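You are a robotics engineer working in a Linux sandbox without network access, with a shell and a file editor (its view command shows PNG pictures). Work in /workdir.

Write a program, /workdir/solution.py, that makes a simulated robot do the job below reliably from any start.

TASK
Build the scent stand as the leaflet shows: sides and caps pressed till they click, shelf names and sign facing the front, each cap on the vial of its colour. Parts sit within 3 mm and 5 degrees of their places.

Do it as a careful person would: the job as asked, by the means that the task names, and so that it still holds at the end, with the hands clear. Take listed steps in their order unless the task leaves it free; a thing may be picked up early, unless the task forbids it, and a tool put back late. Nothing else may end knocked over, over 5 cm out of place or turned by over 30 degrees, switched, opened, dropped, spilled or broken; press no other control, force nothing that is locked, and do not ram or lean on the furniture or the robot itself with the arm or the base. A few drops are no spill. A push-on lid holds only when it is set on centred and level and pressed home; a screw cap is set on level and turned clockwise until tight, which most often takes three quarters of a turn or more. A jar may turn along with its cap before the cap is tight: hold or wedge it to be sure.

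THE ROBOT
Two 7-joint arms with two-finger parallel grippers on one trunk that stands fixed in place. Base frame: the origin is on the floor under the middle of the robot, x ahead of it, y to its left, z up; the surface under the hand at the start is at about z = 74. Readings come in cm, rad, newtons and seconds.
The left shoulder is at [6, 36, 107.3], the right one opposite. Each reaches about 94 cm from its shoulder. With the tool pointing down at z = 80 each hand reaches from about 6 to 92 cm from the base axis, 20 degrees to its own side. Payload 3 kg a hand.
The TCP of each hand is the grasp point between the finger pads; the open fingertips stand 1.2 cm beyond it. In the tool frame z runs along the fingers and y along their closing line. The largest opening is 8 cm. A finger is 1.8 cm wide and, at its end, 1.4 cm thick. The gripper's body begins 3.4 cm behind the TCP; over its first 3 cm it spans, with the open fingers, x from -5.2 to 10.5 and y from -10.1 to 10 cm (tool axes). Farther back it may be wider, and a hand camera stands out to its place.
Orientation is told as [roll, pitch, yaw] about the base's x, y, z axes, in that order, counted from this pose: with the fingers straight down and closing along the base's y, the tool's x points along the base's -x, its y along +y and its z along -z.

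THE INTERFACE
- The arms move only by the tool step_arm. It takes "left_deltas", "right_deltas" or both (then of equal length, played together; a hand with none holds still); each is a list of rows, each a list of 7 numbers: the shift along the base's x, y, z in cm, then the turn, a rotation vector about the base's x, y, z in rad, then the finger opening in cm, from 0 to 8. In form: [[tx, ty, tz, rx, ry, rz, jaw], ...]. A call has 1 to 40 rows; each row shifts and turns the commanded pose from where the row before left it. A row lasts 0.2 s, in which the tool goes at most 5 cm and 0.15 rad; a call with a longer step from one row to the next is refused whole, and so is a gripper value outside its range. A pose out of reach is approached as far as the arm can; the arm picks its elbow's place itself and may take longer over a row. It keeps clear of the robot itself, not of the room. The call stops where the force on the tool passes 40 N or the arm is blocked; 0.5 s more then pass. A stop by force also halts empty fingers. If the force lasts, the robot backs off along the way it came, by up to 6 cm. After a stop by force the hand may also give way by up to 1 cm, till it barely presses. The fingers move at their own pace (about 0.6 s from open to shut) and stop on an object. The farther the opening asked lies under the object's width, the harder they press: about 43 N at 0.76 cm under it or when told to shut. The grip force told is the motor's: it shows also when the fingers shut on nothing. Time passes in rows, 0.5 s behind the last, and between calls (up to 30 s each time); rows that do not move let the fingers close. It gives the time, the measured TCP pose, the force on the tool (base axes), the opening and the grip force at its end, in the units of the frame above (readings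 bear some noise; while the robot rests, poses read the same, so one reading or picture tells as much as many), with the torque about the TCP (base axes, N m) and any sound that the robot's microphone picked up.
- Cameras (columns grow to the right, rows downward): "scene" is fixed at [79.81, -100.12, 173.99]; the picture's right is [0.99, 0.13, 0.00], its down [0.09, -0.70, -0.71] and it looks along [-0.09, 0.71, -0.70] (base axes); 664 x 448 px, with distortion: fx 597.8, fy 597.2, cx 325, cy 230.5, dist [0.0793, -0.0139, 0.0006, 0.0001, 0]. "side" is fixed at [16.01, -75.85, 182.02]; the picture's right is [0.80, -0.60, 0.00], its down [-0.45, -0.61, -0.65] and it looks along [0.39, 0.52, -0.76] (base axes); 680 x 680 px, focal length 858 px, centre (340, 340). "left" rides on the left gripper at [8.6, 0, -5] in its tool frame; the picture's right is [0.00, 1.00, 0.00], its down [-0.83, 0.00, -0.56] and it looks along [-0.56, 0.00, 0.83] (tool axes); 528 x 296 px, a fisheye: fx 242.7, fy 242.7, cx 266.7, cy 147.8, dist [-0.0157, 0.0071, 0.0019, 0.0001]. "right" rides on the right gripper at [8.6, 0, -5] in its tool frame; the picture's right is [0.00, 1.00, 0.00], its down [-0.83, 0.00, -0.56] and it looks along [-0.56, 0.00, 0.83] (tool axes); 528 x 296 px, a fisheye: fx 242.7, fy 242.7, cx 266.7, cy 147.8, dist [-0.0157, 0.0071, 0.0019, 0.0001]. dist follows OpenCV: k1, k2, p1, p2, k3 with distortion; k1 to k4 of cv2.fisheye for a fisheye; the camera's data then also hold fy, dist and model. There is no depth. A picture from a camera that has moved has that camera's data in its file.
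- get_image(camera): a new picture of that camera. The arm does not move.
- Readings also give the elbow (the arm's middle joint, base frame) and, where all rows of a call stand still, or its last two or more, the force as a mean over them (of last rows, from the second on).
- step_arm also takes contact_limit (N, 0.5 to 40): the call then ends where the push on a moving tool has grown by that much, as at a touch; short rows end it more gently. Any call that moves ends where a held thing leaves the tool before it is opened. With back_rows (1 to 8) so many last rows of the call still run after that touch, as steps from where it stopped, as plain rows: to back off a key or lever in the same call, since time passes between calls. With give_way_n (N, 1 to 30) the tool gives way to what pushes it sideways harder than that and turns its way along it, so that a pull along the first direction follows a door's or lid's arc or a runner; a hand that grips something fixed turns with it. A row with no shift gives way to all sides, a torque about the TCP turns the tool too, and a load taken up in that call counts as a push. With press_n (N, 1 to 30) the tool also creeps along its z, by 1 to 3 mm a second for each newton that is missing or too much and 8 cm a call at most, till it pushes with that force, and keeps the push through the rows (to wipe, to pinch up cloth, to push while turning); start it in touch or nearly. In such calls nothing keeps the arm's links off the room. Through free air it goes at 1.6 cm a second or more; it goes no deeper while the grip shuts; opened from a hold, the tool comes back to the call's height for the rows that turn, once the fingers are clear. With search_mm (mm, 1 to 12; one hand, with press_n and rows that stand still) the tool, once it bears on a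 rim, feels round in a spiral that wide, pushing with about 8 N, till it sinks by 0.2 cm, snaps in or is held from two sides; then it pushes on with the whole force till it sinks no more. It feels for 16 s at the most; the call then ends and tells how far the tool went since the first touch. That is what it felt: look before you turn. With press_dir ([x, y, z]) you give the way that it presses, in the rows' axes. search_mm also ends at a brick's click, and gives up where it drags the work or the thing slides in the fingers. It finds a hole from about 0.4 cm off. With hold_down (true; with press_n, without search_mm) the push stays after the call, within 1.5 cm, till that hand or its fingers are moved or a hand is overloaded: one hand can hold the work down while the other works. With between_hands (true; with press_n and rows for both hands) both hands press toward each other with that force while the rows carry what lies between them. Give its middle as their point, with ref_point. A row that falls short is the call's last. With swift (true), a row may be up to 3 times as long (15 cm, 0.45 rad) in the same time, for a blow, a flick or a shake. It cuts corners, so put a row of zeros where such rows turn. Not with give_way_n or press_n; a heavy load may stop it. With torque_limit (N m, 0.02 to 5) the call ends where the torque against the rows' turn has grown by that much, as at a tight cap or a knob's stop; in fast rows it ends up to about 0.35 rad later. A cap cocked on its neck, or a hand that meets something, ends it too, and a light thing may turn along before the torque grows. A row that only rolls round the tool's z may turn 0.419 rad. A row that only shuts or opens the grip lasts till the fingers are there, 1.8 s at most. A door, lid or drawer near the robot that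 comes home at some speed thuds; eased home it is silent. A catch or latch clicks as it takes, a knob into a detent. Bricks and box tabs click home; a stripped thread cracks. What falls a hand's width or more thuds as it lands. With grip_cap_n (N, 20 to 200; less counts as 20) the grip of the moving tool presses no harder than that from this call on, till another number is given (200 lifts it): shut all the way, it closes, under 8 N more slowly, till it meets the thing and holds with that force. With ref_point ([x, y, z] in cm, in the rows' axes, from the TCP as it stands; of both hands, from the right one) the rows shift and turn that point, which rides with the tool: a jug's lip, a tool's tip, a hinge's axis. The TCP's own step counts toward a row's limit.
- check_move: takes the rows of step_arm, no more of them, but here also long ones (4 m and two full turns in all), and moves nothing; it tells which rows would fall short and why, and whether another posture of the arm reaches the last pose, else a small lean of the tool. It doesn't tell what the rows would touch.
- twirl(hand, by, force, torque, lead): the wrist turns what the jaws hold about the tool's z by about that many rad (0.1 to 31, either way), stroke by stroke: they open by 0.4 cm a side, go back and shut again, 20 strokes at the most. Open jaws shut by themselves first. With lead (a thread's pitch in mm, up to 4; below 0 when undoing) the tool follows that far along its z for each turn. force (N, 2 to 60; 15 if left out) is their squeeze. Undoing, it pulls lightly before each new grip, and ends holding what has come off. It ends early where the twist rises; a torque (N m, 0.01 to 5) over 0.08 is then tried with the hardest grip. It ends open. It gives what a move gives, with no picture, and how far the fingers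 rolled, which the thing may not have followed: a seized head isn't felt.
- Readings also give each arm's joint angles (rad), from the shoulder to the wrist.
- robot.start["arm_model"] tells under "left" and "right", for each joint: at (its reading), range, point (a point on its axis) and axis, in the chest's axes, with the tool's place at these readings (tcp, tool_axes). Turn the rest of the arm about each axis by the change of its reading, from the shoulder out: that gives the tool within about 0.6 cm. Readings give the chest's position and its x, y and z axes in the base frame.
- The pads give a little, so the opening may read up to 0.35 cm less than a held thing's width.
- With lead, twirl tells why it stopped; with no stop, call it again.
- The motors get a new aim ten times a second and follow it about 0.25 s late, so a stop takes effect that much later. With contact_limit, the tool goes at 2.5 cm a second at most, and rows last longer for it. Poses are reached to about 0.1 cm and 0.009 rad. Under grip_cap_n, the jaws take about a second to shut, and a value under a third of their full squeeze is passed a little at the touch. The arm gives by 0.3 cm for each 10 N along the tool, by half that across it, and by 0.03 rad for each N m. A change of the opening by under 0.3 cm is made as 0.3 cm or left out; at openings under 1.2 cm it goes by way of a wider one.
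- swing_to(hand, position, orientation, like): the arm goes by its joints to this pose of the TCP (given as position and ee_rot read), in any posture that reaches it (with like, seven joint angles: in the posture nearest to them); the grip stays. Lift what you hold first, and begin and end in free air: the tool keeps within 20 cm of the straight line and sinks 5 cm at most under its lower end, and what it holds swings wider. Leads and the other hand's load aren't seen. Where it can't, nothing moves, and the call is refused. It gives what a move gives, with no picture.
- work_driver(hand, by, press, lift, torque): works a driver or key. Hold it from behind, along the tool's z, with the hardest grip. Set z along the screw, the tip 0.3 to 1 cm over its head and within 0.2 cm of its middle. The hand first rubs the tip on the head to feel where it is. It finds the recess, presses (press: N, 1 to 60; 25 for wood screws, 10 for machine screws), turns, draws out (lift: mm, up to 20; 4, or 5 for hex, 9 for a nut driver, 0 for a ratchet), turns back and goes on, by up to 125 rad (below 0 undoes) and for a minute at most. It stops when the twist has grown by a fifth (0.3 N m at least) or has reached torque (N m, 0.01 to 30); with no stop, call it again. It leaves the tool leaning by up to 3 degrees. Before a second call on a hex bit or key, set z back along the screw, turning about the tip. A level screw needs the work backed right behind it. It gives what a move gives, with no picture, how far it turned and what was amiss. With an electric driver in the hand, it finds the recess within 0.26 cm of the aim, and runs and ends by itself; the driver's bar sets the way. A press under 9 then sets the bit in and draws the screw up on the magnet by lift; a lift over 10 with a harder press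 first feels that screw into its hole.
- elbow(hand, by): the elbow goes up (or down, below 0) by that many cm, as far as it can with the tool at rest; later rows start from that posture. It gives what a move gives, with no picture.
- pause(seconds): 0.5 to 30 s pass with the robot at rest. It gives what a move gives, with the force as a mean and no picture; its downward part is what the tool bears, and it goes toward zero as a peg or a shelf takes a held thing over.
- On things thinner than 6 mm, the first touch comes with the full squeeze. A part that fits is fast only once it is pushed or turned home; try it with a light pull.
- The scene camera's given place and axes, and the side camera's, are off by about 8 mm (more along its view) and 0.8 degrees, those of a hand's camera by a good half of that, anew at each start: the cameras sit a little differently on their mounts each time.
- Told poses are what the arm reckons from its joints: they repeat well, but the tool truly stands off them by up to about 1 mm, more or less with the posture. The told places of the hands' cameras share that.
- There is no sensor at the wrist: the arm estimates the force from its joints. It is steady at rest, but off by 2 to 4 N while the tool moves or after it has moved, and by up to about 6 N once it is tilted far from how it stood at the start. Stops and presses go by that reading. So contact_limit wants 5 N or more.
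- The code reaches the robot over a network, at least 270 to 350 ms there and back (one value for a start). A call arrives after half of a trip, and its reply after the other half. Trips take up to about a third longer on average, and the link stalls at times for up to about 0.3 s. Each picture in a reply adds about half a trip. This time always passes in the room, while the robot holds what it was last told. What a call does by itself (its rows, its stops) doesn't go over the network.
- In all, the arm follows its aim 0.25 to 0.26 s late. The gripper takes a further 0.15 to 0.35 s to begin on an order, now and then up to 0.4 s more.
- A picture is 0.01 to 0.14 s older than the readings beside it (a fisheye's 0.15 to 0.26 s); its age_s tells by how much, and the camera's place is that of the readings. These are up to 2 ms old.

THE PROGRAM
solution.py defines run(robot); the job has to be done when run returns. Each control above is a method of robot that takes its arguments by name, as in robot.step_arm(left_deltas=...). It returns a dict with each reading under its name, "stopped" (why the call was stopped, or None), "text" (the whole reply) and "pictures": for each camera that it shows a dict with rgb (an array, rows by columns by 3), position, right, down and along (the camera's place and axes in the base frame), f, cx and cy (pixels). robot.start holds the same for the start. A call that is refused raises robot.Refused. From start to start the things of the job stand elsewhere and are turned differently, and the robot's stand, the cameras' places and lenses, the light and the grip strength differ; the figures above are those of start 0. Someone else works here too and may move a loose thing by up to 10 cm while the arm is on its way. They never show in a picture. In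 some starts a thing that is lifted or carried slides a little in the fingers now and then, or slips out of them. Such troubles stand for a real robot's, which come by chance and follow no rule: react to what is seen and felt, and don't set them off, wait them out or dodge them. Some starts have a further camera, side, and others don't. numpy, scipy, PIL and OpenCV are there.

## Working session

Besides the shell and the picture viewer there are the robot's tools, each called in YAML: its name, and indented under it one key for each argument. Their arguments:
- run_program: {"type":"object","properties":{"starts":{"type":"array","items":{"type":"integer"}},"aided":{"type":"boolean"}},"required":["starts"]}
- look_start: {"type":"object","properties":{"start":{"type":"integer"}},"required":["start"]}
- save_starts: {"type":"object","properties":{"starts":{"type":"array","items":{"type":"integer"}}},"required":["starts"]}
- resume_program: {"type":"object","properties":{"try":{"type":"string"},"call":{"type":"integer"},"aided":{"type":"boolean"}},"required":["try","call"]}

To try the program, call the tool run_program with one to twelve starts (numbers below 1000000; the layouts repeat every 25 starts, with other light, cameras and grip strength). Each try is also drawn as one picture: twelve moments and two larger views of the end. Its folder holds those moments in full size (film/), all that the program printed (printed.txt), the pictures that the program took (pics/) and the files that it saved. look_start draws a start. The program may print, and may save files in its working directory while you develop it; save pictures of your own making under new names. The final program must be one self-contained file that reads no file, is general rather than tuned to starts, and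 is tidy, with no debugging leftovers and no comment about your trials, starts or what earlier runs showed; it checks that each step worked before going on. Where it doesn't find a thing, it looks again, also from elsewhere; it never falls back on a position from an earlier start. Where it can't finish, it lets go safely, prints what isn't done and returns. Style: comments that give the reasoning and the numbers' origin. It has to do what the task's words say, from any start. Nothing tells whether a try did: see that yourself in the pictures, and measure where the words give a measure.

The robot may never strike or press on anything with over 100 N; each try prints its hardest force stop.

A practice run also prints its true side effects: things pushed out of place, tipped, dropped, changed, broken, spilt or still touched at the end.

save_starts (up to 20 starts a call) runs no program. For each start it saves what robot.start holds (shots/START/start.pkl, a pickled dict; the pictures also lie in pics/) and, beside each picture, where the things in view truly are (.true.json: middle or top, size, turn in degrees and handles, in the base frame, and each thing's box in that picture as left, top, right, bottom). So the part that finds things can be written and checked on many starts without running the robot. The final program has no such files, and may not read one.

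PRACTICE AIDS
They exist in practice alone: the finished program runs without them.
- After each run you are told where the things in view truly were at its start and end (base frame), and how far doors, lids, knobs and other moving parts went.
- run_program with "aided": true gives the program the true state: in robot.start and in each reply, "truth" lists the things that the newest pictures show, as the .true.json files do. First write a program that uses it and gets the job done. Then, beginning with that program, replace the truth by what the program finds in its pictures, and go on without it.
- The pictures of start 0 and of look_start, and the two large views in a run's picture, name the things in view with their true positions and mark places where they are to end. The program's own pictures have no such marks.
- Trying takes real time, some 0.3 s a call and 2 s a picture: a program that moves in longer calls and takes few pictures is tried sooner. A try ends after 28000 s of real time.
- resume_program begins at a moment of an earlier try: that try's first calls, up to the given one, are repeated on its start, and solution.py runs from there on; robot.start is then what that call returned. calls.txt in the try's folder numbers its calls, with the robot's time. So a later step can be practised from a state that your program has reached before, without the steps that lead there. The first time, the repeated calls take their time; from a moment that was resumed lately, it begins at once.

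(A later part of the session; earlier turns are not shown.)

```bash
cd /workdir && cat src/50_arm.py src/60_planner.py
```

```text
# ---------------------------------------------------------------------------
# The arms
# ---------------------------------------------------------------------------

class Trouble(Exception):
    """A step did not work; the message says how."""


class Link:
    """The robot, with its latest readings."""

    def __init__(self, robot):
        self.robot = robot
        self.readings = robot.start
        self.clicks = 0  # how many replies have told of one

    def call(self, control, **arguments):
        try:
            self.readings = getattr(self.robot, control)(**arguments)
        except self.robot.Refused as refusal:
            raise Trouble(f'the robot refused a move ({refusal})')
        self.clicks += any(line.startswith('heard') and 'snap' in line for line in self.readings['text'].splitlines())
        return self.readings


# The distance from shoulder to wrist (cm); the tool's roll on the last joint (rad); how far the tool is bent
# under the forearm (0 to 1); and the forearm's frame: at the wrist, x along it, y along the wrist's hinge.
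Posture = namedtuple('Posture', 'span roll crook forearm')


class Arm:
    """One arm: what it can reach, and straight moves of its tool."""

    ROW_SHIFT, ROW_TURN = 4.5, 0.14  # per row; the robot allows 5 cm and 0.15 rad
    ROWS = 40                        # per call

    def __init__(self, link, side):
        self.link, self.side = link, side
        self.sign = 1 if side == 'left' else -1
        self.parking = pose((28, 58 * self.sign, 112), tool_axes(0))  # beside the trunk, high above the table
        self.aim, self.jaw = self.pose, 8.0  # as last commanded
        self.load = self.hold = self.grip = None  # what the hand holds, its pose in the tool frame, and the Grip
        self.strained = False                # whether a push has left the commanded pose off the tool's
        start = link.robot.start
        picture = start['pictures'][side]
        axes = Rotation.from_matrix(np.c_[picture['right'], picture['down'], picture['along']]).as_matrix()
        self.told_mount = inverse(self.pose) @ pose(picture['position'], axes)
        self.sight = unit(self.told_mount[:3, 2] - 0.1 * self.told_mount[:3, 1])  # a little away from the fingers
        self.mount = np.eye(4)  # where the camera truly sits, seen from its told place
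        model = start['arm_model'][side]
        points, axes = np.array(model['point']), np.array(model['axis'])
        self.usual_joints = model['at']
        self.shoulder = points[0] + start['chest position']
        self.upper = np.linalg.norm(points[3] - points[0])
        self.fore = np.linalg.norm(points[4] - points[3])
        # The forearm's roll axis passes the elbow at an angle.
        self.fore_skew = np.arccos(abs(unit(points[4] - points[3]) @ axes[4]))
        told = np.array(model['tool_axes'])
        hand = told @ (np.array(model['tcp']) - points[4])  # from the wrist to the TCP, in tool axes
        self.hand_length, self.hand_offset = hand[2], np.hypot(*hand[:2])
        # The roll is the angle, about the tool's z, from the wrist's offset to the tool's -x.
        roll = np.arctan2(hand[1], -hand[0])
        sense = np.sign(axes[6] @ told[2])
        self.roll_range = np.sort(roll + sense * (np.array(model['range'][6]) - model['at'][6]))

    def reading(self, name):
        return self.link.readings[f'{self.side}_{name}']

    @property
    def pose(self):
        return pose(self.reading('position'), Rotation.from_euler('xyz', self.reading('ee_rot')).as_matrix() @ FINGERS_DOWN)

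    def posture(self, poses):
        """The elbow-up posture for each of an array of tool poses."""
        x, y, z, tcp = (poses[..., :3, k] for k in range(4))
        along = unit(tcp - self.shoulder) - 0.3 * UP
        for _ in range(6):  # the wrist's place and the forearm's direction depend on each other
            offset = unit(along - z * (along * z).sum(axis=-1, keepdims=True))
            wrist = tcp - self.hand_length * z - self.hand_offset * offset
            span = np.linalg.norm(wrist - self.shoulder, axis=-1, keepdims=True)
            outward = (wrist - self.shoulder) / span
            upward = unit(UP - outward * outward[..., 2:])
            droop = np.arccos(np.clip((span ** 2 + self.fore ** 2 - self.upper ** 2) / (2 * span * self.fore), -1, 1))
            along = outward * np.cos(droop + self.fore_skew) - upward * np.sin(droop + self.fore_skew)
        roll = np.arctan2((offset * y).sum(axis=-1), -(offset * x).sum(axis=-1))
        middle = self.roll_range.mean()
        roll = middle + (roll - middle + np.pi) % (2 * np.pi) - np.pi
        beside = np.cross(upward, outward)
        crook = (z * np.cross(beside, along)).sum(axis=-1) + 0.4 * np.abs((z * beside).sum(axis=-1))
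        hinge, forearm = unit(np.cross(along, z)), poses.copy()
        forearm[..., :3, :] = np.stack([along, hinge, np.cross(along, hinge), wrist], axis=-1)
        return Posture(span[..., 0], roll, crook, forearm)

    def ease(self, poses):
        """How well each tool pose is within the arm's range: below 0 it is not, from 1 on with ease."""
        posture = self.posture(poses)
        to_stop = np.minimum(posture.roll - self.roll_range[0], self.roll_range[1] - posture.roll)
        to_other = np.min([np.linalg.norm((own - other * np.array([1, -1, 1]))[..., :2], axis=-1)
                           for own in (poses[..., :3, 3], posture.forearm[..., :3, 3])
                           for other in (self.shoulder, self.parking[:3, 3])], axis=0)
        return np.min([(self.upper + self.fore - posture.span - 0.6) / 3,  # a stretched arm is neither accurate nor fast
                       (posture.span - 27) / 8,                            # nor can it fold up further
                       (to_stop - 0.1) / 0.3,
                       (to_other - 27) / 3,                                # two half grippers, and the robot's own margin
                       (posture.crook - 0.2) / 0.2], axis=0)               # a wrist that gets straight flips over

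    def way(self, start, end):
        """Poses along the straight way between two, as a function of the fraction gone, and the turn on it.

        The tool rolls the way round that keeps the last joint off its stops.
        """
        swing = swing_between(start[:3, 2], end[:3, 2])
        rest = (turn(swing) @ start[:3, :3]).T @ end[:3, :3]
        spin = np.arctan2(rest[1, 0], rest[0, 0])

        def at(fraction):
            axes = turn(swing * fraction) @ start[:3, :3] @ turn(UP * spin * fraction)
            return pose(start[:3, 3] + fraction * (end[:3, 3] - start[:3, 3]), axes)

        rolls = self.posture(np.array([at(fraction) for fraction in np.linspace(0, 1, 9)])).roll
        spin += rolls[-1] - np.unwrap(rolls)[-1]
        return at, np.hypot(np.linalg.norm(swing), spin)

    def rows_to(self, waypoints, pace):
        """Rows that take the commanded pose through the waypoints, easing in and out."""
        legs, start = [], self.aim
        for end in waypoints:
            at, angle = self.way(start, end)
            length = np.linalg.norm(end[:3, 3] - start[:3, 3])
            if length > 0.02 or angle > 0.001:
                legs.append((at, max(length / (pace * self.ROW_SHIFT), angle / self.ROW_TURN)))
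                start = end
        poses = [self.aim]
        for at, length in legs:
            count = int(np.ceil(length)) + (length > 2)
            weights = np.ones(count)
            if length > 2:
                weights[[0, -1]] = 0.5
            poses += [at(fraction) for fraction in np.cumsum(weights) / weights.sum()]
        return [[*(end[:3, 3] - start[:3, 3]), *turn_between(start, end), self.jaw]
                for start, end in zip(poses, poses[1:])], poses[1:]

    def step(self, rows, **options):
        rows = [[float(value) for value in row] for row in rows]
        reply = self.link.call('step_arm', **{self.side + '_deltas': rows}, **options)
        if reply['stopped']:
            self.aim = self.pose
        return reply

    def go(self, *waypoints, pace=1.0, **options):
        """Move through the waypoints; return why the robot stopped short, or None."""
        rows, poses = self.rows_to(waypoints, pace)
        for first in range(0, len(rows), self.ROWS):
            stopped = self.step(rows[first:first + self.ROWS], **options)['stopped']
            if stopped:
                return stopped
            self.aim = poses[min(first + self.ROWS, len(rows)) - 1]
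            # Out of reach is no stop to the robot.  A light touch bends the arm by less than this.
            if np.linalg.norm(self.pose[:3, 3] - self.aim[:3, 3]) > 0.8 or np.linalg.norm(turn_between(self.aim, self.pose)) > 0.07:
                self.aim, self.strained = self.pose, True
                return 'fell short'
        return None

    def take_bearings(self):
        """In free air the tool is where it was told to be, so its reading corrects what the rows have summed up.

        A single reading is off by the 0.1 cm and 0.009 rad to which poses are reached: it counts by half.
        """
        shift, swing = self.pose[:3, 3] - self.aim[:3, 3], turn_between(self.aim, self.pose)
        share = 0.5 if np.linalg.norm(shift) < 0.2 and np.linalg.norm(swing) < 0.015 else 1
        self.aim = pose(self.aim[:3, 3] + share * shift, turn(share * swing) @ self.aim[:3, :3])

    def check_load(self, stopped=False):
        """Fingers that shut further than the pads give have lost their load, or caught it where it is thinner."""
        if stopped:  # they may not have had the time yet
            self.set_jaw(0)
        if self.reading('opening') < self.grip.width - 0.8:
            thing, self.grip = self.load, self.grip._replace(width=self.set_jaw(0))
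            if self.grip.width > 0.4:
                raise Trouble(f'the {thing.name} has shifted in the fingers')
            self.load = None
            raise Trouble(f'the {thing.name} slipped out of the fingers')

    def set_jaw(self, *openings):
        """Bring the fingers to each opening in turn, and give the one that they come to."""
        self.jaw = openings[-1]
        self.step([[0] * 6 + [opening] for opening in openings])
        return self.reading('opening')

    def press(self, force, rows, **options):
        """Push straight down with a force (N) for some rows."""
        self.strained = True
        self.step([[0] * 6 + [self.jaw]] * rows, press_n=force, press_dir=[0, 0, -1], **options)

    def swing(self, goal, like):
        """Go by the joints, in the posture nearest to the joint angles `like`."""
        angles = Rotation.from_matrix(goal[:3, :3] @ FINGERS_DOWN).as_euler('xyz')
        stopped = self.link.call('swing_to', hand=self.side, position=goal[:3, 3].tolist(),
                                 orientation=angles.tolist(), like=list(like))['stopped']
        self.aim, self.strained = self.pose if stopped else goal, False

    def relax(self):
        """A push leaves the commanded pose up to 2 cm beyond the tool's: command the pose that it has."""
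        if self.strained:
            self.swing(shifted(self.pose, 0.1 * UP), self.reading('joint angles'))

    def way_out(self, tool):
        """Poses that draw the tool away from the other hand: back, and then off to its own side."""
        return np.array([shifted(backed(tool, 10), (0, self.sign * aside, 0)) for aside in (0, 5, 10, 15, 20)])

    def looking(self, eye, heading, lean):
        """The tool pose that puts the hand camera at `eye`."""
        axes = tool_axes(heading, lean)
        return pose(eye - axes @ self.told_mount[:3, 3], axes)


# ---------------------------------------------------------------------------
# Planning: which hand takes a part how, and the way there
# ---------------------------------------------------------------------------

class Relief:
    """The height of the highest thing over each spot.  What clears it can also come straight down."""

    STEP = 0.2
    TILE = lattice((-0.3, -0.3, 0), (0.3, 0.3, 0), 1)  # fills the space between skin samples

    def __init__(self, room, things):
        size = np.round((AREA[1] - AREA[0]) / self.STEP).astype(int) + 1
        heights = np.zeros(size, np.float32)
        solids = []
        for thing in things:
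            if np.abs(thing.pose[2, :3]).max() > 0.99:
                solids += [apply(thing.pose, corners) for corners in thing.shape.hulls]
            else:  # it slopes
                solids += list(apply(thing.pose, thing.shape.skin)[:, None] + self.TILE)
        for solid in sorted(solids, key=lambda solid: solid[:, 2].max()):
            outline = np.round((solid[:, :2] - AREA[0]) / self.STEP).astype(np.int32)[:, ::-1]
            cv2.fillConvexPoly(heights, cv2.convexHull(outline), float(solid[:, 2].max()))
        clutter = cv2.resize(np.float32(room.clutter), tuple(size[::-1]), interpolation=cv2.INTER_NEAREST)
        self.grown = {0: np.maximum(heights, clutter * (clutter > TABLE))}

    def cells(self, points):
        cells = np.clip(((points[..., :2] - AREA[0]) / self.STEP + 0.5).astype(int), 0, np.array(self.grown[0].shape) - 1)
        return cells[..., 0], cells[..., 1]

    def shortfall(self, points, margin):
        """How far each set of points must rise to keep `margin` beside things and half of it above them."""
        if margin not in self.grown:
            width = 2 * int(np.ceil(margin / self.STEP - 0.3)) + 1
            disc = cv2.getStructuringElement(cv2.MORPH_ELLIPSE, (width, width))
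            self.grown[margin] = cv2.dilate(self.grown[0], disc) + margin / 2
        return (self.grown[margin][self.cells(points)] - points[..., 2]).max(axis=-1)

    def room_for(self, points, margins):
        """For each set of points, the share of the margins that it keeps."""
        kept = np.ones(len(points), bool)
        share = np.zeros(len(points))
        for margin in margins:
            kept[kept] = self.shortfall(points[kept], margin) < 0
            share += kept / len(margins)
        return share

    def distance_to(self, height):
        """For each spot, how far it is from anything that reaches above a height."""
        return ndimage.distance_transform_edt(self.grown[0] <= height) * self.STEP


# For each arm and grip: the best tool pose; its score, which is the tightest of its margins, below 0 if there
# is no such pose and 1 if all are ample; and its merit, which also tells ample ones apart.
Stances = namedtuple('Stances', 'tools scores merits')
# An arm takes a part with a grip at the tool pose `pick` and brings the tool to `place`, and so the part to
# `goal`.  If there is a `second` grip, the other hand takes it over there.
Plan = namedtuple('Plan', 'score arm grip pick place goal second', defaults=(None, None))


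class Planner:
    FINGER_MARGINS = (0.15, 0.35, 0.55)       # the fingers' shape is known well,
    BODY_MARGINS = (0.2, 0.4, 0.6, 1.0, 1.6)  # the body's and the forearm's less so
    TRAVEL_MARGIN = 3.0
    TRAVEL_FLOOR = TABLE + VIAL_HEIGHT + 1  # clears a vial that someone has moved into the way
    STEEPEST = 56  # degrees from the vertical; beyond it the gripper's body meets the table
    STAGE = np.array([[30, -40], [70, 40]])  # where parts may be set down: both hands reach most of it
    MEETING = np.array([50, 0, 115])         # where parts change hands: a gripper's width above the finished stand

    def __init__(self, arms, room):
        self.arms, self.room = arms, room
        self.shunned = []  # tool poses at which something went wrong

    def stances(self, thing, others, grips):
        spins = np.array([pose(axes=about('z', spin)) for spin in (range(0, 360, 15) if thing.round else [0])])
        tools = thing.pose @ spins @ np.array([grip.tool for grip in grips])[:, None]
        tilt = tilt_of(-tools[..., :3, 2])
        # The fingers close level, as far as the part lets them: a round one always does, to within half a spin.
        worth = (tilt < self.STEEPEST) & (np.abs(tools[..., 2, 1]) < (0.13 if thing.round else 0.63))
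        eases, rooms = np.full((2, len(self.arms), *worth.shape), -1.0)
        for ease, arm in zip(eases, self.arms):
            ease[worth] = np.minimum(arm.ease(tools[worth]), arm.ease(tools[worth] + pose(5 * UP, np.zeros((3, 3)))))
        worth &= eases.max(axis=0) > 0
        openings = np.array([grip.opening for grip in grips])[:, None]
        around, with_thing = Relief(self.room, others), Relief(self.room, others + [thing])
        for opening in np.unique(openings[worth.any(axis=1)]):
            these = worth & (openings == opening)
            fingers, body = carried(tools[these], finger_points(opening)), carried(tools[these], BODY_POINTS)
            share = np.minimum(around.room_for(fingers, self.FINGER_MARGINS), with_thing.room_for(body, self.BODY_MARGINS))
            rooms[:, these] = share * (fingers[..., 2].min(axis=1) > TABLE + 0.17) * (body[..., 2].min(axis=1) > TABLE + 0.3)
        for room, ease, arm in zip(rooms, eases, self.arms):
            these = (room > 0) & (ease > 0)
            forearm = carried(arm.posture(tools[these]).forearm, FOREARM_POINTS)
            share = with_thing.room_for(forearm, self.BODY_MARGINS) * (forearm[..., 2].min(axis=1) > TABLE + 1)
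            room[these] = np.minimum(room[these], share)
        scores = np.minimum(np.minimum(eases, 1), rooms)
        merits = np.where(scores > 0, scores + 0.1 * np.minimum(eases, 2) + 0.1 * rooms - 0.3 * (tilt / 60) ** 2, -np.inf)
        for shunned in self.shunned:  # what is in the way there may be unknown, so another stance is tried first
            merits -= 0.6 * ((np.linalg.norm((tools - shunned)[..., :2, 3], axis=-1) < 3)
                             & (np.linalg.norm((tools - shunned)[..., :3, :3], axis=(-2, -1)) < 0.7))
        best = (*np.indices(merits.shape[:2]), merits.argmax(axis=2))
        return Stances(tools[best[1:]], scores[best], merits[best])

    def join(self, grips, picks, places, goal):
        """The best plan in which one arm keeps one grip from pick to place, or None."""
        scores = np.minimum(picks.scores, places.scores)
        if scores.max(initial=0) <= 0:
            return None
        merits = scores + picks.merits + places.merits - [2 * grip.flaw for grip in grips]
        best = np.unravel_index(merits.argmax(), merits.shape)
        return Plan(scores[best], self.arms[best[0]], grips[best[1]], picks.tools[best], places.tools[best], goal)

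    def homeward(self, thing, others):
        """A function that gives the best plan from any pose of a thing to its home; only firm grips will do."""
        grips = [grip for grip in grips_for(thing.at(thing.home)) if grip.flaw < 0.8]
        places = self.stances(thing.at(thing.home), others, grips)
        if places.scores.max() <= 0:
            return lambda start: None
        grips, places = self.feasible(grips, places)
        return lambda start: self.join(grips, self.stances(thing.at(start), others, grips), places, thing.home)

    @staticmethod
    def feasible(grips, stances):
        kept = np.flatnonzero(stances.scores.max(axis=0) > 0)
        return [grips[k] for k in kept], Stances(*(values[:, kept] for values in stances))

    def picks(self, thing, others):
        """The grips with which a thing can be taken where it is, and their stances."""
        grips = grips_for(thing)
        return self.feasible(grips, self.stances(thing, others, grips))

    def holding(self, arm):
        """The same for a thing that an arm holds already.  The fingertips may touch down just before it does."""
        scores = np.array([[1 if other is arm else -np.inf] for other in self.arms])
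        return [arm.grip._replace(tool=backed(inverse(arm.hold), 0.3))], Stances(np.array([[arm.aim]] * 2), scores, scores)

    def staging(self, thing, others, grips, picks, axes=np.eye(3), others_then=None):
        """The best plan to set a thing down on a free spot, resting as in `axes`; or None.

        With `others_then`, it must be able to go home from there among those things.
        """
        rest = resting(thing.shape, axes)
        if not any(tilt_of(-rest[:3, :3] @ grip.tool[:3, 2]) < self.STEEPEST or thing.round for grip in grips):
            return None
        relief = Relief(self.room, others + (others_then or []) + [thing])
        yaws = [0] if thing.round and rest[2, 2] > 0.9 else range(0, 360, 45)
        spots = np.array([pose(spot, about('z', yaw)) @ rest for spot in plane(self.STAGE, 0, 2.5).reshape(-1, 3) for yaw in yaws])
        feet = carried(spots, thing.shape.skin[::7])
        free, open_air = (relief.distance_to(height)[relief.cells(feet)].min(axis=1) for height in (TABLE, TABLE + 5))
        fits = (free > 2) & self.room.over_table(feet, 4).all(axis=1)
        # Roomy spots first, and of those the ones in front of the robot and near the thing's home.
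        cost = (np.linalg.norm(spots[:, :2, 3] - (thing.home[:2, 3] + (40, 0)) / 2, axis=1) / 4
                - np.minimum(free, 5) - np.minimum(open_air, 12) / 2)
        onward = others_then and self.homeward(thing, others_then)
        best = None
        for count, spot in enumerate(spots[fits][np.argsort(cost[fits])][:200:3]):
            legs = [self.join(grips, picks, self.stances(thing.at(spot), others, grips), spot)]
            legs += [onward(spot)] if onward and legs[0] else []
            if all(legs) and (best is None or min(leg.score for leg in legs) > best.score):
                best = legs[0]._replace(score=min(leg.score for leg in legs))
            if best and best.score > 0.75 - 0.02 * count:  # the longer the search, the less is asked
                break
        return best

    def over_open_table(self, arm, things):
        """A tool pose, pointing down, over the spot within an arm's reach that is farthest from everything."""
        relief, spots = Relief(self.room, things), plane(self.STAGE, TABLE + 10, 2.5).reshape(-1, 3)
        tools = np.array([pose(spot, FINGERS_DOWN) for spot in spots])
        usable = (arm.ease(tools) > 0.5) * self.room.over_table(spots, 10)
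        return tools[np.argmax(usable * relief.distance_to(TABLE)[relief.cells(spots)])]

    def hand_over(self, thing, grips, picks):
        """The best plan to pass a thing to the other hand so that this can stand it upright; or None."""
        if not grips:
            return None
        upright = resting(thing.shape, np.eye(3))
        seconds = [grip._replace(tool=pose(axes=about('z', spin)) @ grip.tool) for grip in plain_grips(thing.shape)
                   if tilt_of(-grip.tool[:3, 2]) < 41 and abs(grip.tool[2, 1]) < 0.1
                   and apply(upright @ grip.tool, finger_points(grip.opening))[:, 2].min() > TABLE + 0.2
                   and apply(upright @ grip.tool, BODY_POINTS)[:, 2].min() > TABLE + 1
                   for spin in (range(0, 360, 15) if thing.round else [0])]
        firsts = np.argwhere(picks.scores > 0)
        tools = inverse(thing.pose) @ picks.tools[tuple(firsts.T)]
        facing = -tools[:, :3, 2] @ np.array([grip.tool[:3, 2] for grip in seconds]).T
        merits = ((picks.merits[tuple(firsts.T)] - [grips[k].flaw for k in firsts[:, 1]])[:, None]
                  - [grip.flaw + (tilt_of(-grip.tool[:3, 2]) / 60) ** 2 for grip in seconds] + np.minimum(facing, 0.6))
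        pairs = np.argwhere(facing > 0.15)  # hands less than 100 degrees apart bring the forearms too near
        # Neighbouring pairs fail alike, so chance spreads the trials, the better pairs tending to come first.
        order = np.argsort(-merits[tuple(pairs.T)] - np.random.default_rng(0).gumbel(0, 0.12, len(pairs)))
        for first, second in pairs[order[:1500]]:
            (arm, index), grip = firsts[first], seconds[second]
            hands = (tools[first], grips[index]), (grip.tool, grip)
            if all(self.apart(*one, other[1], [backed(other[0], by) for by in (0, 2, 5, 10)]) for one, other in (hands, hands[::-1])):
                goal = self.meeting(thing, self.arms[::1 - 2 * arm], hands)
                if goal is not None:
                    return Plan(picks.scores[arm, index], self.arms[arm], grips[index], picks.tools[arm, index],
                                goal @ tools[first], goal, grip)
        return None

    @staticmethod
    def apart(tool, grip, other_grip, other_tools):
        """Whether an open gripper, at each of `other_tools`, keeps clear of one that is shut with `grip` at `tool`."""
        frames = inverse(tool) @ np.array(other_tools)
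        # Both arms are good to 0.1 cm; the bodies' shapes are known less well than the fingers'.
        for points, margin in ((finger_points(other_grip.opening), 0.3), (BODY_POINTS, 1.0)):
            points = carried(frames, points)
            if any(box_distance(points, *box).min() < max(margin, least)
                   for boxes, least in ((finger_boxes(grip.width), 0), (BODY_BOXES, 0.7)) for box in boxes):
                return False
        return True

    def meeting(self, thing, arms, hands):
        """The pose in which two arms best hold a thing between them, each coming from its own side; or None."""
        goals = np.tile(np.eye(4), (1500, 1, 1))
        goals[:, :3, :3] = Rotation.random(len(goals), 0).as_matrix()
        goals[:, :3, 3] = self.MEETING - goals[:, :3, :3] @ thing.shape.middle
        merits = np.min([np.minimum(arm.ease(goals @ tool), -3 * arm.sign * (goals @ tool)[:, 1, 2] - 1)
                         for arm, (tool, _) in zip(arms, hands)], axis=0)
        for goal in goals[np.argsort(-merits)[:min(6, np.sum(merits > 0.4))]]:
            ways = [arm.way_out(goal @ tool) for arm, (tool, _) in zip(arms, hands)]
            if all(arm.ease(way).min() > 0.3 and self.apart(goal @ other[0], other[1], own[1], way)
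                   for arm, way, own, other in zip(arms, ways, hands, hands[::-1])):
                return goal
        return None

    @staticmethod
    def bulk(arm, tools, load=np.zeros((0, 3)), opening=8.0):
        """Points of gripper, load and forearm, for each of an array of tool poses."""
        return np.hstack([carried(tools, np.vstack([BODY_POINTS, finger_points(opening), load])),
                          carried(arm.posture(tools).forearm, FOREARM_POINTS)])

    def route(self, arm, goal, things, load):
        """Waypoints that take the tool over everything to `goal`, or to as near above it as is clear.

        Where a leaning tool would straighten the wrist on the way, it is carried pointing down.
        """
        relief, at, routes = Relief(self.room, things), arm.way(arm.aim, goal)[0], []
        for fractions in ((), (0.5,), (0.2, 0.8)):
            stops = [pose(tool[:3, 3], turn(swing_between(tool[:3, 2], -UP)) @ tool[:3, :3]) for tool in map(at, fractions)]
            waypoints, ease = [arm.aim], 0
            for stop in stops + [goal]:
                corners, tools = self.leg(arm, waypoints[-1], stop, relief, load)
                waypoints, ease = waypoints + corners, min(ease, arm.ease(tools).min())
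            if ease > -0.1:
                return waypoints
            routes.append((ease - 0.1 * len(stops), waypoints))
        return max(routes, key=lambda route: route[0])[1]

    def leg(self, arm, start, end, relief, load):
        """The corners of a taut string over all that is in the way, and the poses along it."""
        tools = np.array(list(map(arm.way(start, end)[0], np.linspace(0, 1, 41))))
        points = self.bulk(arm, tools, load, arm.jaw)
        rise = np.maximum(relief.shortfall(points, self.TRAVEL_MARGIN), self.TRAVEL_FLOOR - points[..., 2].min(axis=1))
        heights = tools[:, 2, 3] + np.maximum(rise, 0)
        corners = [0]
        while corners[-1] < len(tools) - 1:
            rest = heights[corners[-1] + 1:] - heights[corners[-1]]
            slopes = rest / np.arange(1, len(rest) + 1)
            corners.append(corners[-1] + 1 + np.flatnonzero(slopes > slopes.max() - 0.03)[-1])
        tools[:, 2, 3] = np.interp(range(len(tools)), corners, heights[corners])
        return list(tools[corners]), tools

    def viewpoint(self, points, things, arms, distances, normal, unlike):
        """The arm and tool pose that see some points best: near, unhidden, and face on to `normal`; or None.

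        The view is kept apart from the earlier views in `unlike`.
        """
        middle, relief = points.mean(axis=0), Relief(self.room, things)
        best = 0, None
        for arm in arms:
            tools = np.array([arm.looking(middle - distance * tool_axes(heading, lean) @ arm.sight, heading, lean)
                              for heading in range(0, 360, 20) for lean in (-25, -10, 5, 20) for distance in distances])
            tools = tools[arm.ease(tools) > 0.5]
            bulk = self.bulk(arm, tools)
            for tool in tools[(relief.shortfall(bulk, self.TRAVEL_MARGIN) < 0) & (bulk[..., 2].min(axis=1) > self.TRAVEL_FLOOR)]:
                eye = apply(tool, arm.told_mount[:3, 3])
                merit = (1 if normal is None else unit(eye - middle) @ normal) / np.linalg.norm(eye - middle)
                for view in unlike:
                    merit *= min(1, np.linalg.norm(turn_between(view.tool, tool)) / 1.8 + 0.05)
                if merit > best[0]:
                    merit *= 0.05 + 0.95 * unhidden(eye, points, things).mean() ** 2
                    best = max(best, (merit, (arm, tool)), key=lambda option: option[0])
        return best[1]
```

```bash
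cd /workdir && cat src/70_scene.py; cat exp/trace.py
```

```text
# ---------------------------------------------------------------------------
# Keeping track of the scene
# ---------------------------------------------------------------------------

def area_around(point, reach):
    return np.clip(point[:2] + [[-reach], [reach]], *AREA)


class Scene:
    """The things on the table, and the moves that the arms make to look at them."""

    # Camera place, heading and lean for the left hand; the right hand's are their mirror images.
    # Together they see all of AREA from above, and its middle from four sides.
    SURVEY = (((50, 22, 118), 0, -22), ((40, 2, 104), 10, 8), ((64, -6, 106), 75, -8),
              ((62, 42, 108), -70, -2), ((80, 12, 112), -165, -12))
    # Qualities of a pose: worth a nearer look; better than any wrong thing gets; as good as a plain view gives.
    LIKELY, FOUND, SURE = 0.15, 0.3, 0.55
    NEAR_SLACK = (0.4, 0.4, 0.08, 0.002, 0.002, 0.03)  # told tool heights are off by up to 0.1 cm
    NEAR_REACHES = (12, 7, 4, 3)

    def __init__(self, robot):
        self.link = Link(robot)
        self.arms = [Arm(self.link, side) for side in ('right', 'left')]
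        self.board, self.parts = make_kit()
        self.rack = Thing('rack', rack_shape())
        self.room = self.planner = None

    def things(self, *without):
        return [thing for thing in [self.board, self.rack] + self.parts if thing.pose is not None and thing not in without]

    @property
    def stand(self):
        return [thing for thing in self.things() if thing.mounted]

    @property
    def loads(self):
        return [arm.load for arm in self.arms]

    def other(self, arm):
        return self.arms[arm is self.arms[0]]

    def move(self, arm, *waypoints, **options):
        """Move the tool and what it holds; any stop on the way is trouble."""
        stopped = arm.go(*waypoints, **options)
        arm.take_bearings()
        if arm.load:
            arm.load.pose = arm.aim @ arm.hold
            arm.check_load(stopped)
        if stopped:
            raise Trouble(f'the {arm.side} arm {stopped}')

    def fly(self, arm, goal):
        """Go over everything to `goal`, or to as near above it as is clear."""
        load = np.zeros((0, 3))
        if arm.load:  # it may slide down in the fingers unnoticed
            load = np.vstack([apply(shifted(arm.hold, sag * UP), arm.load.shape.skin) for sag in (0, 1.5)])
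        if self.planner:
            waypoints = self.planner.route(arm, goal, self.things(*self.loads), load)
        else:  # nothing is known of the table yet: keep well above it
            waypoints = [shifted(arm.aim, max(0, 106 - arm.aim[2, 3]) * UP), goal]
        self.move(arm, *waypoints, pace=0.7 if arm.load else 1)

    def park(self, arm):
        if np.linalg.norm(arm.aim[:3, 3] - arm.parking[:3, 3]) > 1:
            self.fly(arm, arm.parking)

    def travel(self, arm, goal):
        """Fly, once the other arm has made way."""
        self.park(self.other(arm))
        self.fly(arm, goal)

    def look(self, arm):
        picture = self.link.robot.get_image(camera=arm.side)['pictures'][arm.side]
        return View(arm, picture, arm.pose, arm.reading('opening'))

    def look_from(self, arm, tool):
        arm.jaw = 8.0
        self.travel(arm, tool)
        return self.look(arm)

    def look_at(self, points, distances, count, arms=None, normal=None, unlike=()):
        """Up to `count` views of some points, from different sides."""
        views, arms = [], [arm for arm in arms or self.arms if not arm.load]
        for _ in range(count):
            viewpoint = self.planner.viewpoint(points, self.things(), arms, distances, normal, [*unlike, *views])
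            views += [self.look_from(*viewpoint)] if viewpoint else []
        return views

    def overview(self):
        """Views of the whole table."""
        return [self.look_from(arm, arm.looking(np.multiply(eye, (1, arm.sign, 1)), heading * arm.sign, lean))
                for arm in self.arms if not arm.load for eye, heading, lean in self.SURVEY]

    def find(self, thing, views, area=AREA):
        """Search the views for a thing that stands upright; give the quality.  One that is not found has no pose."""
        found, where = search(thing, views, self.room, self.things(thing), area, pose(TABLE * UP))
        thing.pose = where if found > self.FOUND else None
        return found * (found > self.FOUND)

    def survey(self):
        """Find the whole kit, and learn how the hand cameras sit on their mounts."""
        views = self.overview()
        self.room = Room(views)
        # The large flat parts come first: the cameras' first correction rests on them.  Those that are
        # not sure yet are searched for again with the corrected cameras.
        planks = [self.board] + [part for part in self.parts if part.kind == 'shelf']
        unsure = [thing for thing in planks if self.find(thing, views) < self.SURE]
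        self.calibrate(views)
        for thing in unsure:
            self.find(thing, views)
        # The sides stand in a rack, and are found more surely together with it.
        loaded = Thing('rack', rack_shape(loaded=True))
        if self.find(loaded, views):
            self.rack.pose = loaded.pose
            # The side next to the board is taken first, so that it is out of the way of the other.
            places = [loaded.pose @ pose((x, 0, RACK_HEIGHT)) for x in (-RACK_SLOT_X, RACK_SLOT_X)]
            for side, place in zip(self.parts, sorted(places, key=lambda place: place[1, 3])):
                side.pose = place
        for part in self.parts:
            if part.pose is None:
                self.find(part, views)
        self.calibrate(views)
        self.room.carve(views, self.things())
        self.planner = Planner(self.arms, self.room)
        for thing in [self.board] + self.parts:
            if thing.pose is None:
                self.seek(thing, views)
        # Near views from all sides tell a camera's offset from that of the things it sees.
        near = [view for arm in self.arms for view in self.look_at(self.board.middle[None] + UP, (20, 24), 3, [arm])]
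        self.calibrate(views + near)
        for thing in self.things():
            if thing.shape.mark and not thing.round:
                self.tell_faces(thing, views + near, 'z')
        self.calibrate(views + near)
        self.room.carve(near, self.things())

    def calibrate(self, views):
        bodies = [Body([thing], ON_TABLE) for thing in self.things()]
        fit(views, bodies, self.things(), (8, 6, 4, 3, 2.5), calibrate=True)

    def tell_faces(self, thing, views, axes):
        """Most parts have the same outline when turned over about one of `axes`: their marks tell the true way."""
        ways, more = [thing.at(way) for way in flips(thing, axes)], []
        normal, ink, blank, _ = thing.shape.mark
        for attempt in range(5):
            evidence = np.array([mark_evidence(way, views + more, self.things()) for way in ways])
            order = np.argsort(-evidence, kind='stable')
            if evidence[order[0]] - evidence[order[1]] > 1.5 or attempt == 4:
                break
            way = ways[order[attempt % 2]]
            more += self.look_at(apply(way.pose, np.vstack([ink, blank])[::5]), (20, 25, 31), 1,
                                 normal=way.pose[:3, :3] @ normal, unlike=more[:-1])
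        thing.pose = ways[order[0]].pose

    def seek(self, thing, views, last=None):
        """Find a thing, however it lies: in these views around its `last` pose, else in new ones of the whole table."""
        hints = [] if last is None else [last] + [thing.home] * bool(thing.bearers)
        others = self.things(thing)
        for everywhere in (False, True):
            views = views + self.overview() if everywhere else views
            area = AREA if everywhere or last is None else area_around(apply(last, thing.shape.middle), 22)
            found, where = search_fallen(thing, views, self.room, others, area, hints)
            if found > self.LIKELY and (found < self.SURE or everywhere):
                thing.pose = where
                skin, reach = apply(where, thing.shape.skin), thing.shape.radius
                views = views + self.look_at(skin[::9], (20 + reach, 26 + reach), 3)
                found, where = search_fallen(thing, views[-5:], self.room, others, area_around(thing.middle, reach + 4), [where])
            thing.pose = where if found > self.FOUND else None
            if found > self.FOUND:
                if thing.shape.mark:
                    self.tell_faces(thing, views, 'xyz')
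                return
        raise Trouble(f'the {thing.name} is not to be found')

    def refit(self, things, views):
        """Let the views correct where things that move as one stand; tell whether they are there at all."""
        body, before = Body(things, self.NEAR_SLACK), [thing.pose for thing in things]
        fit(views, [body], self.things(), self.NEAR_REACHES)
        # What is there meets two thirds of its edges or more, what is not meets a fifth by chance.
        there = body.support > 0.5 and body.weakest > 0.3
        for thing, old in zip(things, before):
            thing.pose = thing.pose if there else old
        return there

    def is_there(self, thing, views):
        """False if the views show a thing's place without it; an empty place has a quality of up to 0.2."""
        return (shown_share(thing, views, self.things()) < 0.1
                or quality(thing.at(thing.pose), views, self.things(thing), np.repeat([0.1, 0.02], 3), (3, 2.5)) > 0.25)

    def follow_stand(self, views):
        """Correct where the stand is.  If it was moved, its uppermost plank shows where to; it does not turn round."""
        if self.refit(self.stand, views):
            return
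        top = [thing for thing in self.stand if thing.kind in ('board', 'shelf')][-1]
        found, where = search(top, views, self.room, self.things(*self.stand), area_around(top.middle, 25), top.pose)
        if found > self.LIKELY:
            motion = max((way @ inverse(top.pose) for way in flips(top.at(where), 'z')), key=lambda motion: motion[0, 0])
            for thing in self.stand:
                thing.pose = motion @ thing.pose
        if not self.refit(self.stand, views):
            raise Trouble('the stand is not to be found')

    def review(self, centre, lost=()):
        """Look at a place from four sides, check all that should be there, and seek what is not, or is `lost`."""
        last = {thing: thing.pose for thing in lost}
        for thing in last:
            thing.pose = None
        views = self.look_at(np.r_[centre[:2], TABLE + 3] + lattice((-8, -8, 0), (8, 8, 0), 4), (32, 38), 4)
        near = [thing for thing in self.things(*self.loads) if np.linalg.norm((thing.middle - centre)[:2]) < 22]
        if self.board in near:
            self.follow_stand(views)
        for thing in reversed(near):
            # Board and sides were checked as one.  A capped vial shows little of itself, but its cap shows well.
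            vouched = [self.board] + [part.bearers[0] if part.round else part for part in self.stand if part.clicks]
            if thing not in vouched and not self.is_there(thing, views):
                last[thing], thing.pose, thing.mounted = thing.pose, None, False
        for thing, old in last.items():
            if thing is self.rack:  # only an obstacle, so it is not worth a longer search
                self.find(thing, views, area_around(old[:3, 3], 22))
            else:
                self.seek(thing, views, old)
        self.room.carve(views, self.things())




# ======================= development tracing (not part of the final program) =======================
import pickle, time, traceback, re, os
_log=open('log.txt','w',buffering=1); _S={'job':None,'n':0,'calls':0,'troubles':[]}
_FAULTS=eval(open('/workdir/faults.txt').read()) if os.path.exists('/workdir/faults.txt') else {}
def _say(*a):
    t=_S["job"].link.readings.get("t",0) if _S["job"] else 0
    print('%6.1f c%d'%(t,_S['calls']),*a,file=_log)
def _f(x,n=2): return '['+' '.join('%.*f'%(n,v) for v in np.ravel(x))+']'
def _hl(T): return 'h%.0f l%.0f'%(heading_of(np.cross(T[:3,1],UP)),np.degrees(np.arcsin(np.clip(-T[2,0],-1,1))))
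_call=Link.call
def _tcall(self,control,**a):
    _S['calls']+=1; side='left' if 'left_deltas' in a or a.get('hand')=='left' else 'right'
    try: r=_call(self,control,**a)
    except Trouble as e: _say('    REFUSED',control,str(e)[:200]); raise
    opts={k:v for k,v in a.items() if 'deltas' not in k and k not in('press_dir','position','orientation','like')}; heard=re.findall(r'heard:[^\n]*',r['text']); rows=np.array(a.get(side+'_deltas',[[0]*7]))
    q=r[side+'_joint angles']; odd=abs(q[4])>1.9 or q[5]<-0.1 or 'short' in r['text']
    _S.setdefault('joints',[]).append((_S['calls'],side,r[side+'_position'],r[side+'_ee_rot'],q,r[side+'_elbow']))
    if opts or r['stopped'] or heard or odd or not rows[:,:6].any():
        _say('    ',side[0],opts or '',_f(r[side+'_position']),'F',_f(r[side+'_contact_force'],1),'open',r[side+'_opening'],(r['stopped'] or '').replace('the force on the tool','F').split(';')[0][:110],*heard,*re.findall(r'went since[^\n]*',r['text']),*(['Q'+_f(q)]+re.findall(r'[^\n]*short[^\n]*',r['text']))*odd)
    return r
Link.call=_tcall
def _overlay(v,things,scale=2):
    im=cv2.resize(v.rgb*(0.6+0.4*v.usable[...,None]).astype(np.float32),None,fx=scale,fy=scale,interpolation=cv2.INTER_CUBIC)
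    P,N,I=v.edge_samples(things)
    if len(P):
        off,w=v.edge_offsets(P,N,2.5)
        for u,o,ww in zip((v.project(P)+.5)*scale-.5,off,w): cv2.circle(im,(int(round(u[0])),int(round(u[1]))),1,(0,255,0) if abs(o)<1 and ww>.1 else (255,0,255),-1)
    return np.ascontiguousarray(np.clip(im,0,255).astype(np.uint8)[:,:,::-1])
_look=Scene.look
def _tlook(self,arm):
    _S['calls']+=1; robot=self.link.robot
    class Spy:
        def get_image(s,**k): r=robot.get_image(**k); _S['truth']=r.get('truth'); return r
    self.link.robot=Spy()
    try: v=_look(self,arm)
    finally: self.link.robot=robot
    v.number=_S['calls']
    _S.setdefault('looks',{})[v.number]=dict(side=arm.side,tool=v.tool,aim=arm.aim,opening=arm.reading('opening'),mount=arm.told_mount@arm.mount,poses={t.name:t.pose.copy() for t in self.things()},mounted=[t.name for t in self.stand],load=arm.load and arm.load.name,hold=arm.hold,truth=_S['truth'])
    return v
Scene.look=_tlook
_fit=fit
def fit(views,bodies,things,reaches,calibrate=False):
    _fit(views,bodies,things,reaches,calibrate)
    if not calibrate and views and not _S.get('quiet'):
        v=views[-1]; _say('   fit',v.number,*['%s%s %s %s s%.2f/%.2f n%d'%(b.things[0].name,'+'*(len(b.things)>1),_f(b.moved[:3]),_f(np.degrees(b.moved[3:]),1),b.support,b.weakest,b.samples) for b in bodies])
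        cv2.imwrite('fit%03d.jpg'%v.number,_overlay(v,things),[1,88])
def _quietly(f,*a,**k):
    was=_S.get('quiet'); _S['quiet']=True
    try: return f(*a,**k)
    finally: _S['quiet']=was
def _traced_search(f):
    def g(thing,views,*a,**k):
        q,P=_quietly(f,thing,views,*a,**k)
        if not _S.get('quiet') and (q<.5 or _S['job'].planner): _say('  search',thing.name,'%.2f'%q,P is not None and _f(thing.at(P).middle,1)+' up'+_f(P[2,:3],1),'views',[v.number for v in views][-6:])
        return q,P
    return g
search=_traced_search(search); search_fallen=_traced_search(search_fallen)
_quality=quality
def quality(thing,*a):
    P=thing.pose; q=_quietly(_quality,thing,*a)
    if not _S.get('quiet'): _S.setdefault('checks',[]).append('%s %.2f/%.2f'%(thing.name,q,thing.gap_to(P)))
    return q
_hp=held_pose
def held_pose(thing,view,things):
    P0=thing.pose; P,s=_quietly(_hp,thing,view,things)
    M=inverse(view.tool)@P@inverse(P0)@view.tool
    _say('   held',view.number,thing.name,_f(M[:3,3]),_f(np.degrees(turn_between(np.eye(4),M)),1),'s%.2f'%s)
    cv2.imwrite('held%03d.jpg'%view.number,_overlay(view,[t for t in things if t is not thing]+[thing.at(P)]),[1,88])
    return P,s
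_mc=mark_evidence
def mark_evidence(thing,*a):
    r=_mc(thing,*a); _S.setdefault('mc',{}).setdefault(thing.name,[]).append('%.1f'%r); return r
def _wrap(cls,name):
    f=getattr(cls,name)
    def g(self,*a,**k):
        d=[x.name if isinstance(x,Thing) else '%s %.2f %s > %s grip%s%s'%(x.arm.side,x.score,_hl(x.pick),_hl(x.place),_f(x.grip.tool[:3,3],1),_f(x.goal[:3,3],0)) if isinstance(x,Plan) else '' for x in a]
        _say(name,*d); mc=_S['mc']={}
        try: return f(self,*a,**k)
        except Trouble as e:
            if not getattr(e,'said',0): e.said=1; _say('!!',name,e); _S['troubles'].append('c%d %s: %s'%(_S['calls'],name,str(e)[-50:]))
            raise
        finally:
            if _S.get('checks'): _say('  checks',', '.join(_S.pop('checks')))
            if mc and name in('survey','seek'): _say('  marks',mc)
            if name=='survey': _say([_f(as_values(a.mount),3) for a in self.arms]); _say({t.name:_f(t.middle[:2],1)+'%.0f'%heading_of(t.pose[:3,0]) for t in self.things()})
    setattr(cls,name,g)
for _n in 'survey take set_down insert seek push_home hand_over review recover put_away clear_around leave'.split(): _wrap(Job,_n)
_fly=Scene.fly
def _tfly(self,arm,goal):
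    fault=arm.load and _FAULTS.get(_S['key'],{}).pop(arm.load.name,None)
    if fault:  # practice only: let the part fall, to try the recovery
        how=pose(arm.aim[:3,3]+fault[:3],turn(fault[3:])@arm.aim[:3,:3]); self.move(arm,shifted(arm.aim,fault[2]*UP),how); _say('  FAULT',arm.load.name)
        arm.set_jaw(arm.grip.width+1.5); arm.set_jaw(0); arm.check_load()
    return _fly(self,arm,goal)
Scene.fly=_tfly
def _state(j): return dict(things=[(t.pose,t.mounted,t.pushes) for t in [j.board,j.rack]+j.parts],room=vars(j.room),arms=[(a.mount,a.aim,a.jaw,a.strained) for a in j.arms],start=_S['start'],calls=_S['calls'])
_advance=Job.advance
def _tadvance(self,*a):
    if not any(self.loads): pickle.dump(_state(self),open('ck%03d.pkl'%_S['calls'],'wb'))
    return _advance(self,*a)
Job.advance=_tadvance
_init=Job.__init__
class _Proxy:
    def __init__(s,robot,start): s._r=robot; s.start=start
    def __getattr__(s,k): return getattr(s._r,k)
def _tinit(self,robot):
    _S['job']=None; ck=None
    if 'arm_model' not in robot.start or robot.start['t']>0: ck=pickle.load(open(open('/workdir/resume.txt').read().strip(),'rb'))
    _S['start']=ck['start'] if ck else {**robot.start,'pictures':{k:{a:b for a,b in p.items() if a!='rgb'} for k,p in robot.start['pictures'].items()}}
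    _S['key']=round(_S['start']['left_position'][0],1); _say('key',_S['key'])
    _init(self,_Proxy(robot,_S['start']) if ck else robot); _S['job']=self
    if ck:
        _S['calls']=ck['calls']; self.room=Room.__new__(Room); vars(self.room).update(ck['room']); self.planner=Planner(self.arms,self.room); self.prepare=lambda:None
        self.link.readings=robot.start if 'left_position' in robot.start else robot.pause(seconds=0.5)
        for t,st in zip([self.board,self.rack]+self.parts,ck['things']): t.pose,t.mounted,t.pushes=st
        for a,st in zip(self.arms,ck['arms']): a.mount,a.aim,a.jaw,a.strained=st
Job.__init__=_tinit
if os.path.exists('/workdir/script.py'): exec(open('/workdir/script.py').read())
_run=run
def run(robot):
    t0=time.time()
    try: _run(robot)
    except Exception: _say(traceback.format_exc()); print(traceback.format_exc().strip().split('\n')[-1][-80:])
    finally:
        j=_S['job']; pickle.dump(dict(looks=_S.get('looks'),joints=_S.get('joints'),clutter=j.room and j.room.clutter,inland=j.room and j.room.inland),open('looks.pkl','wb'))
        _say('real %.0f s'%(time.time()-t0),'mounted',sum(p.mounted for p in j.parts),_S['troubles'])
```

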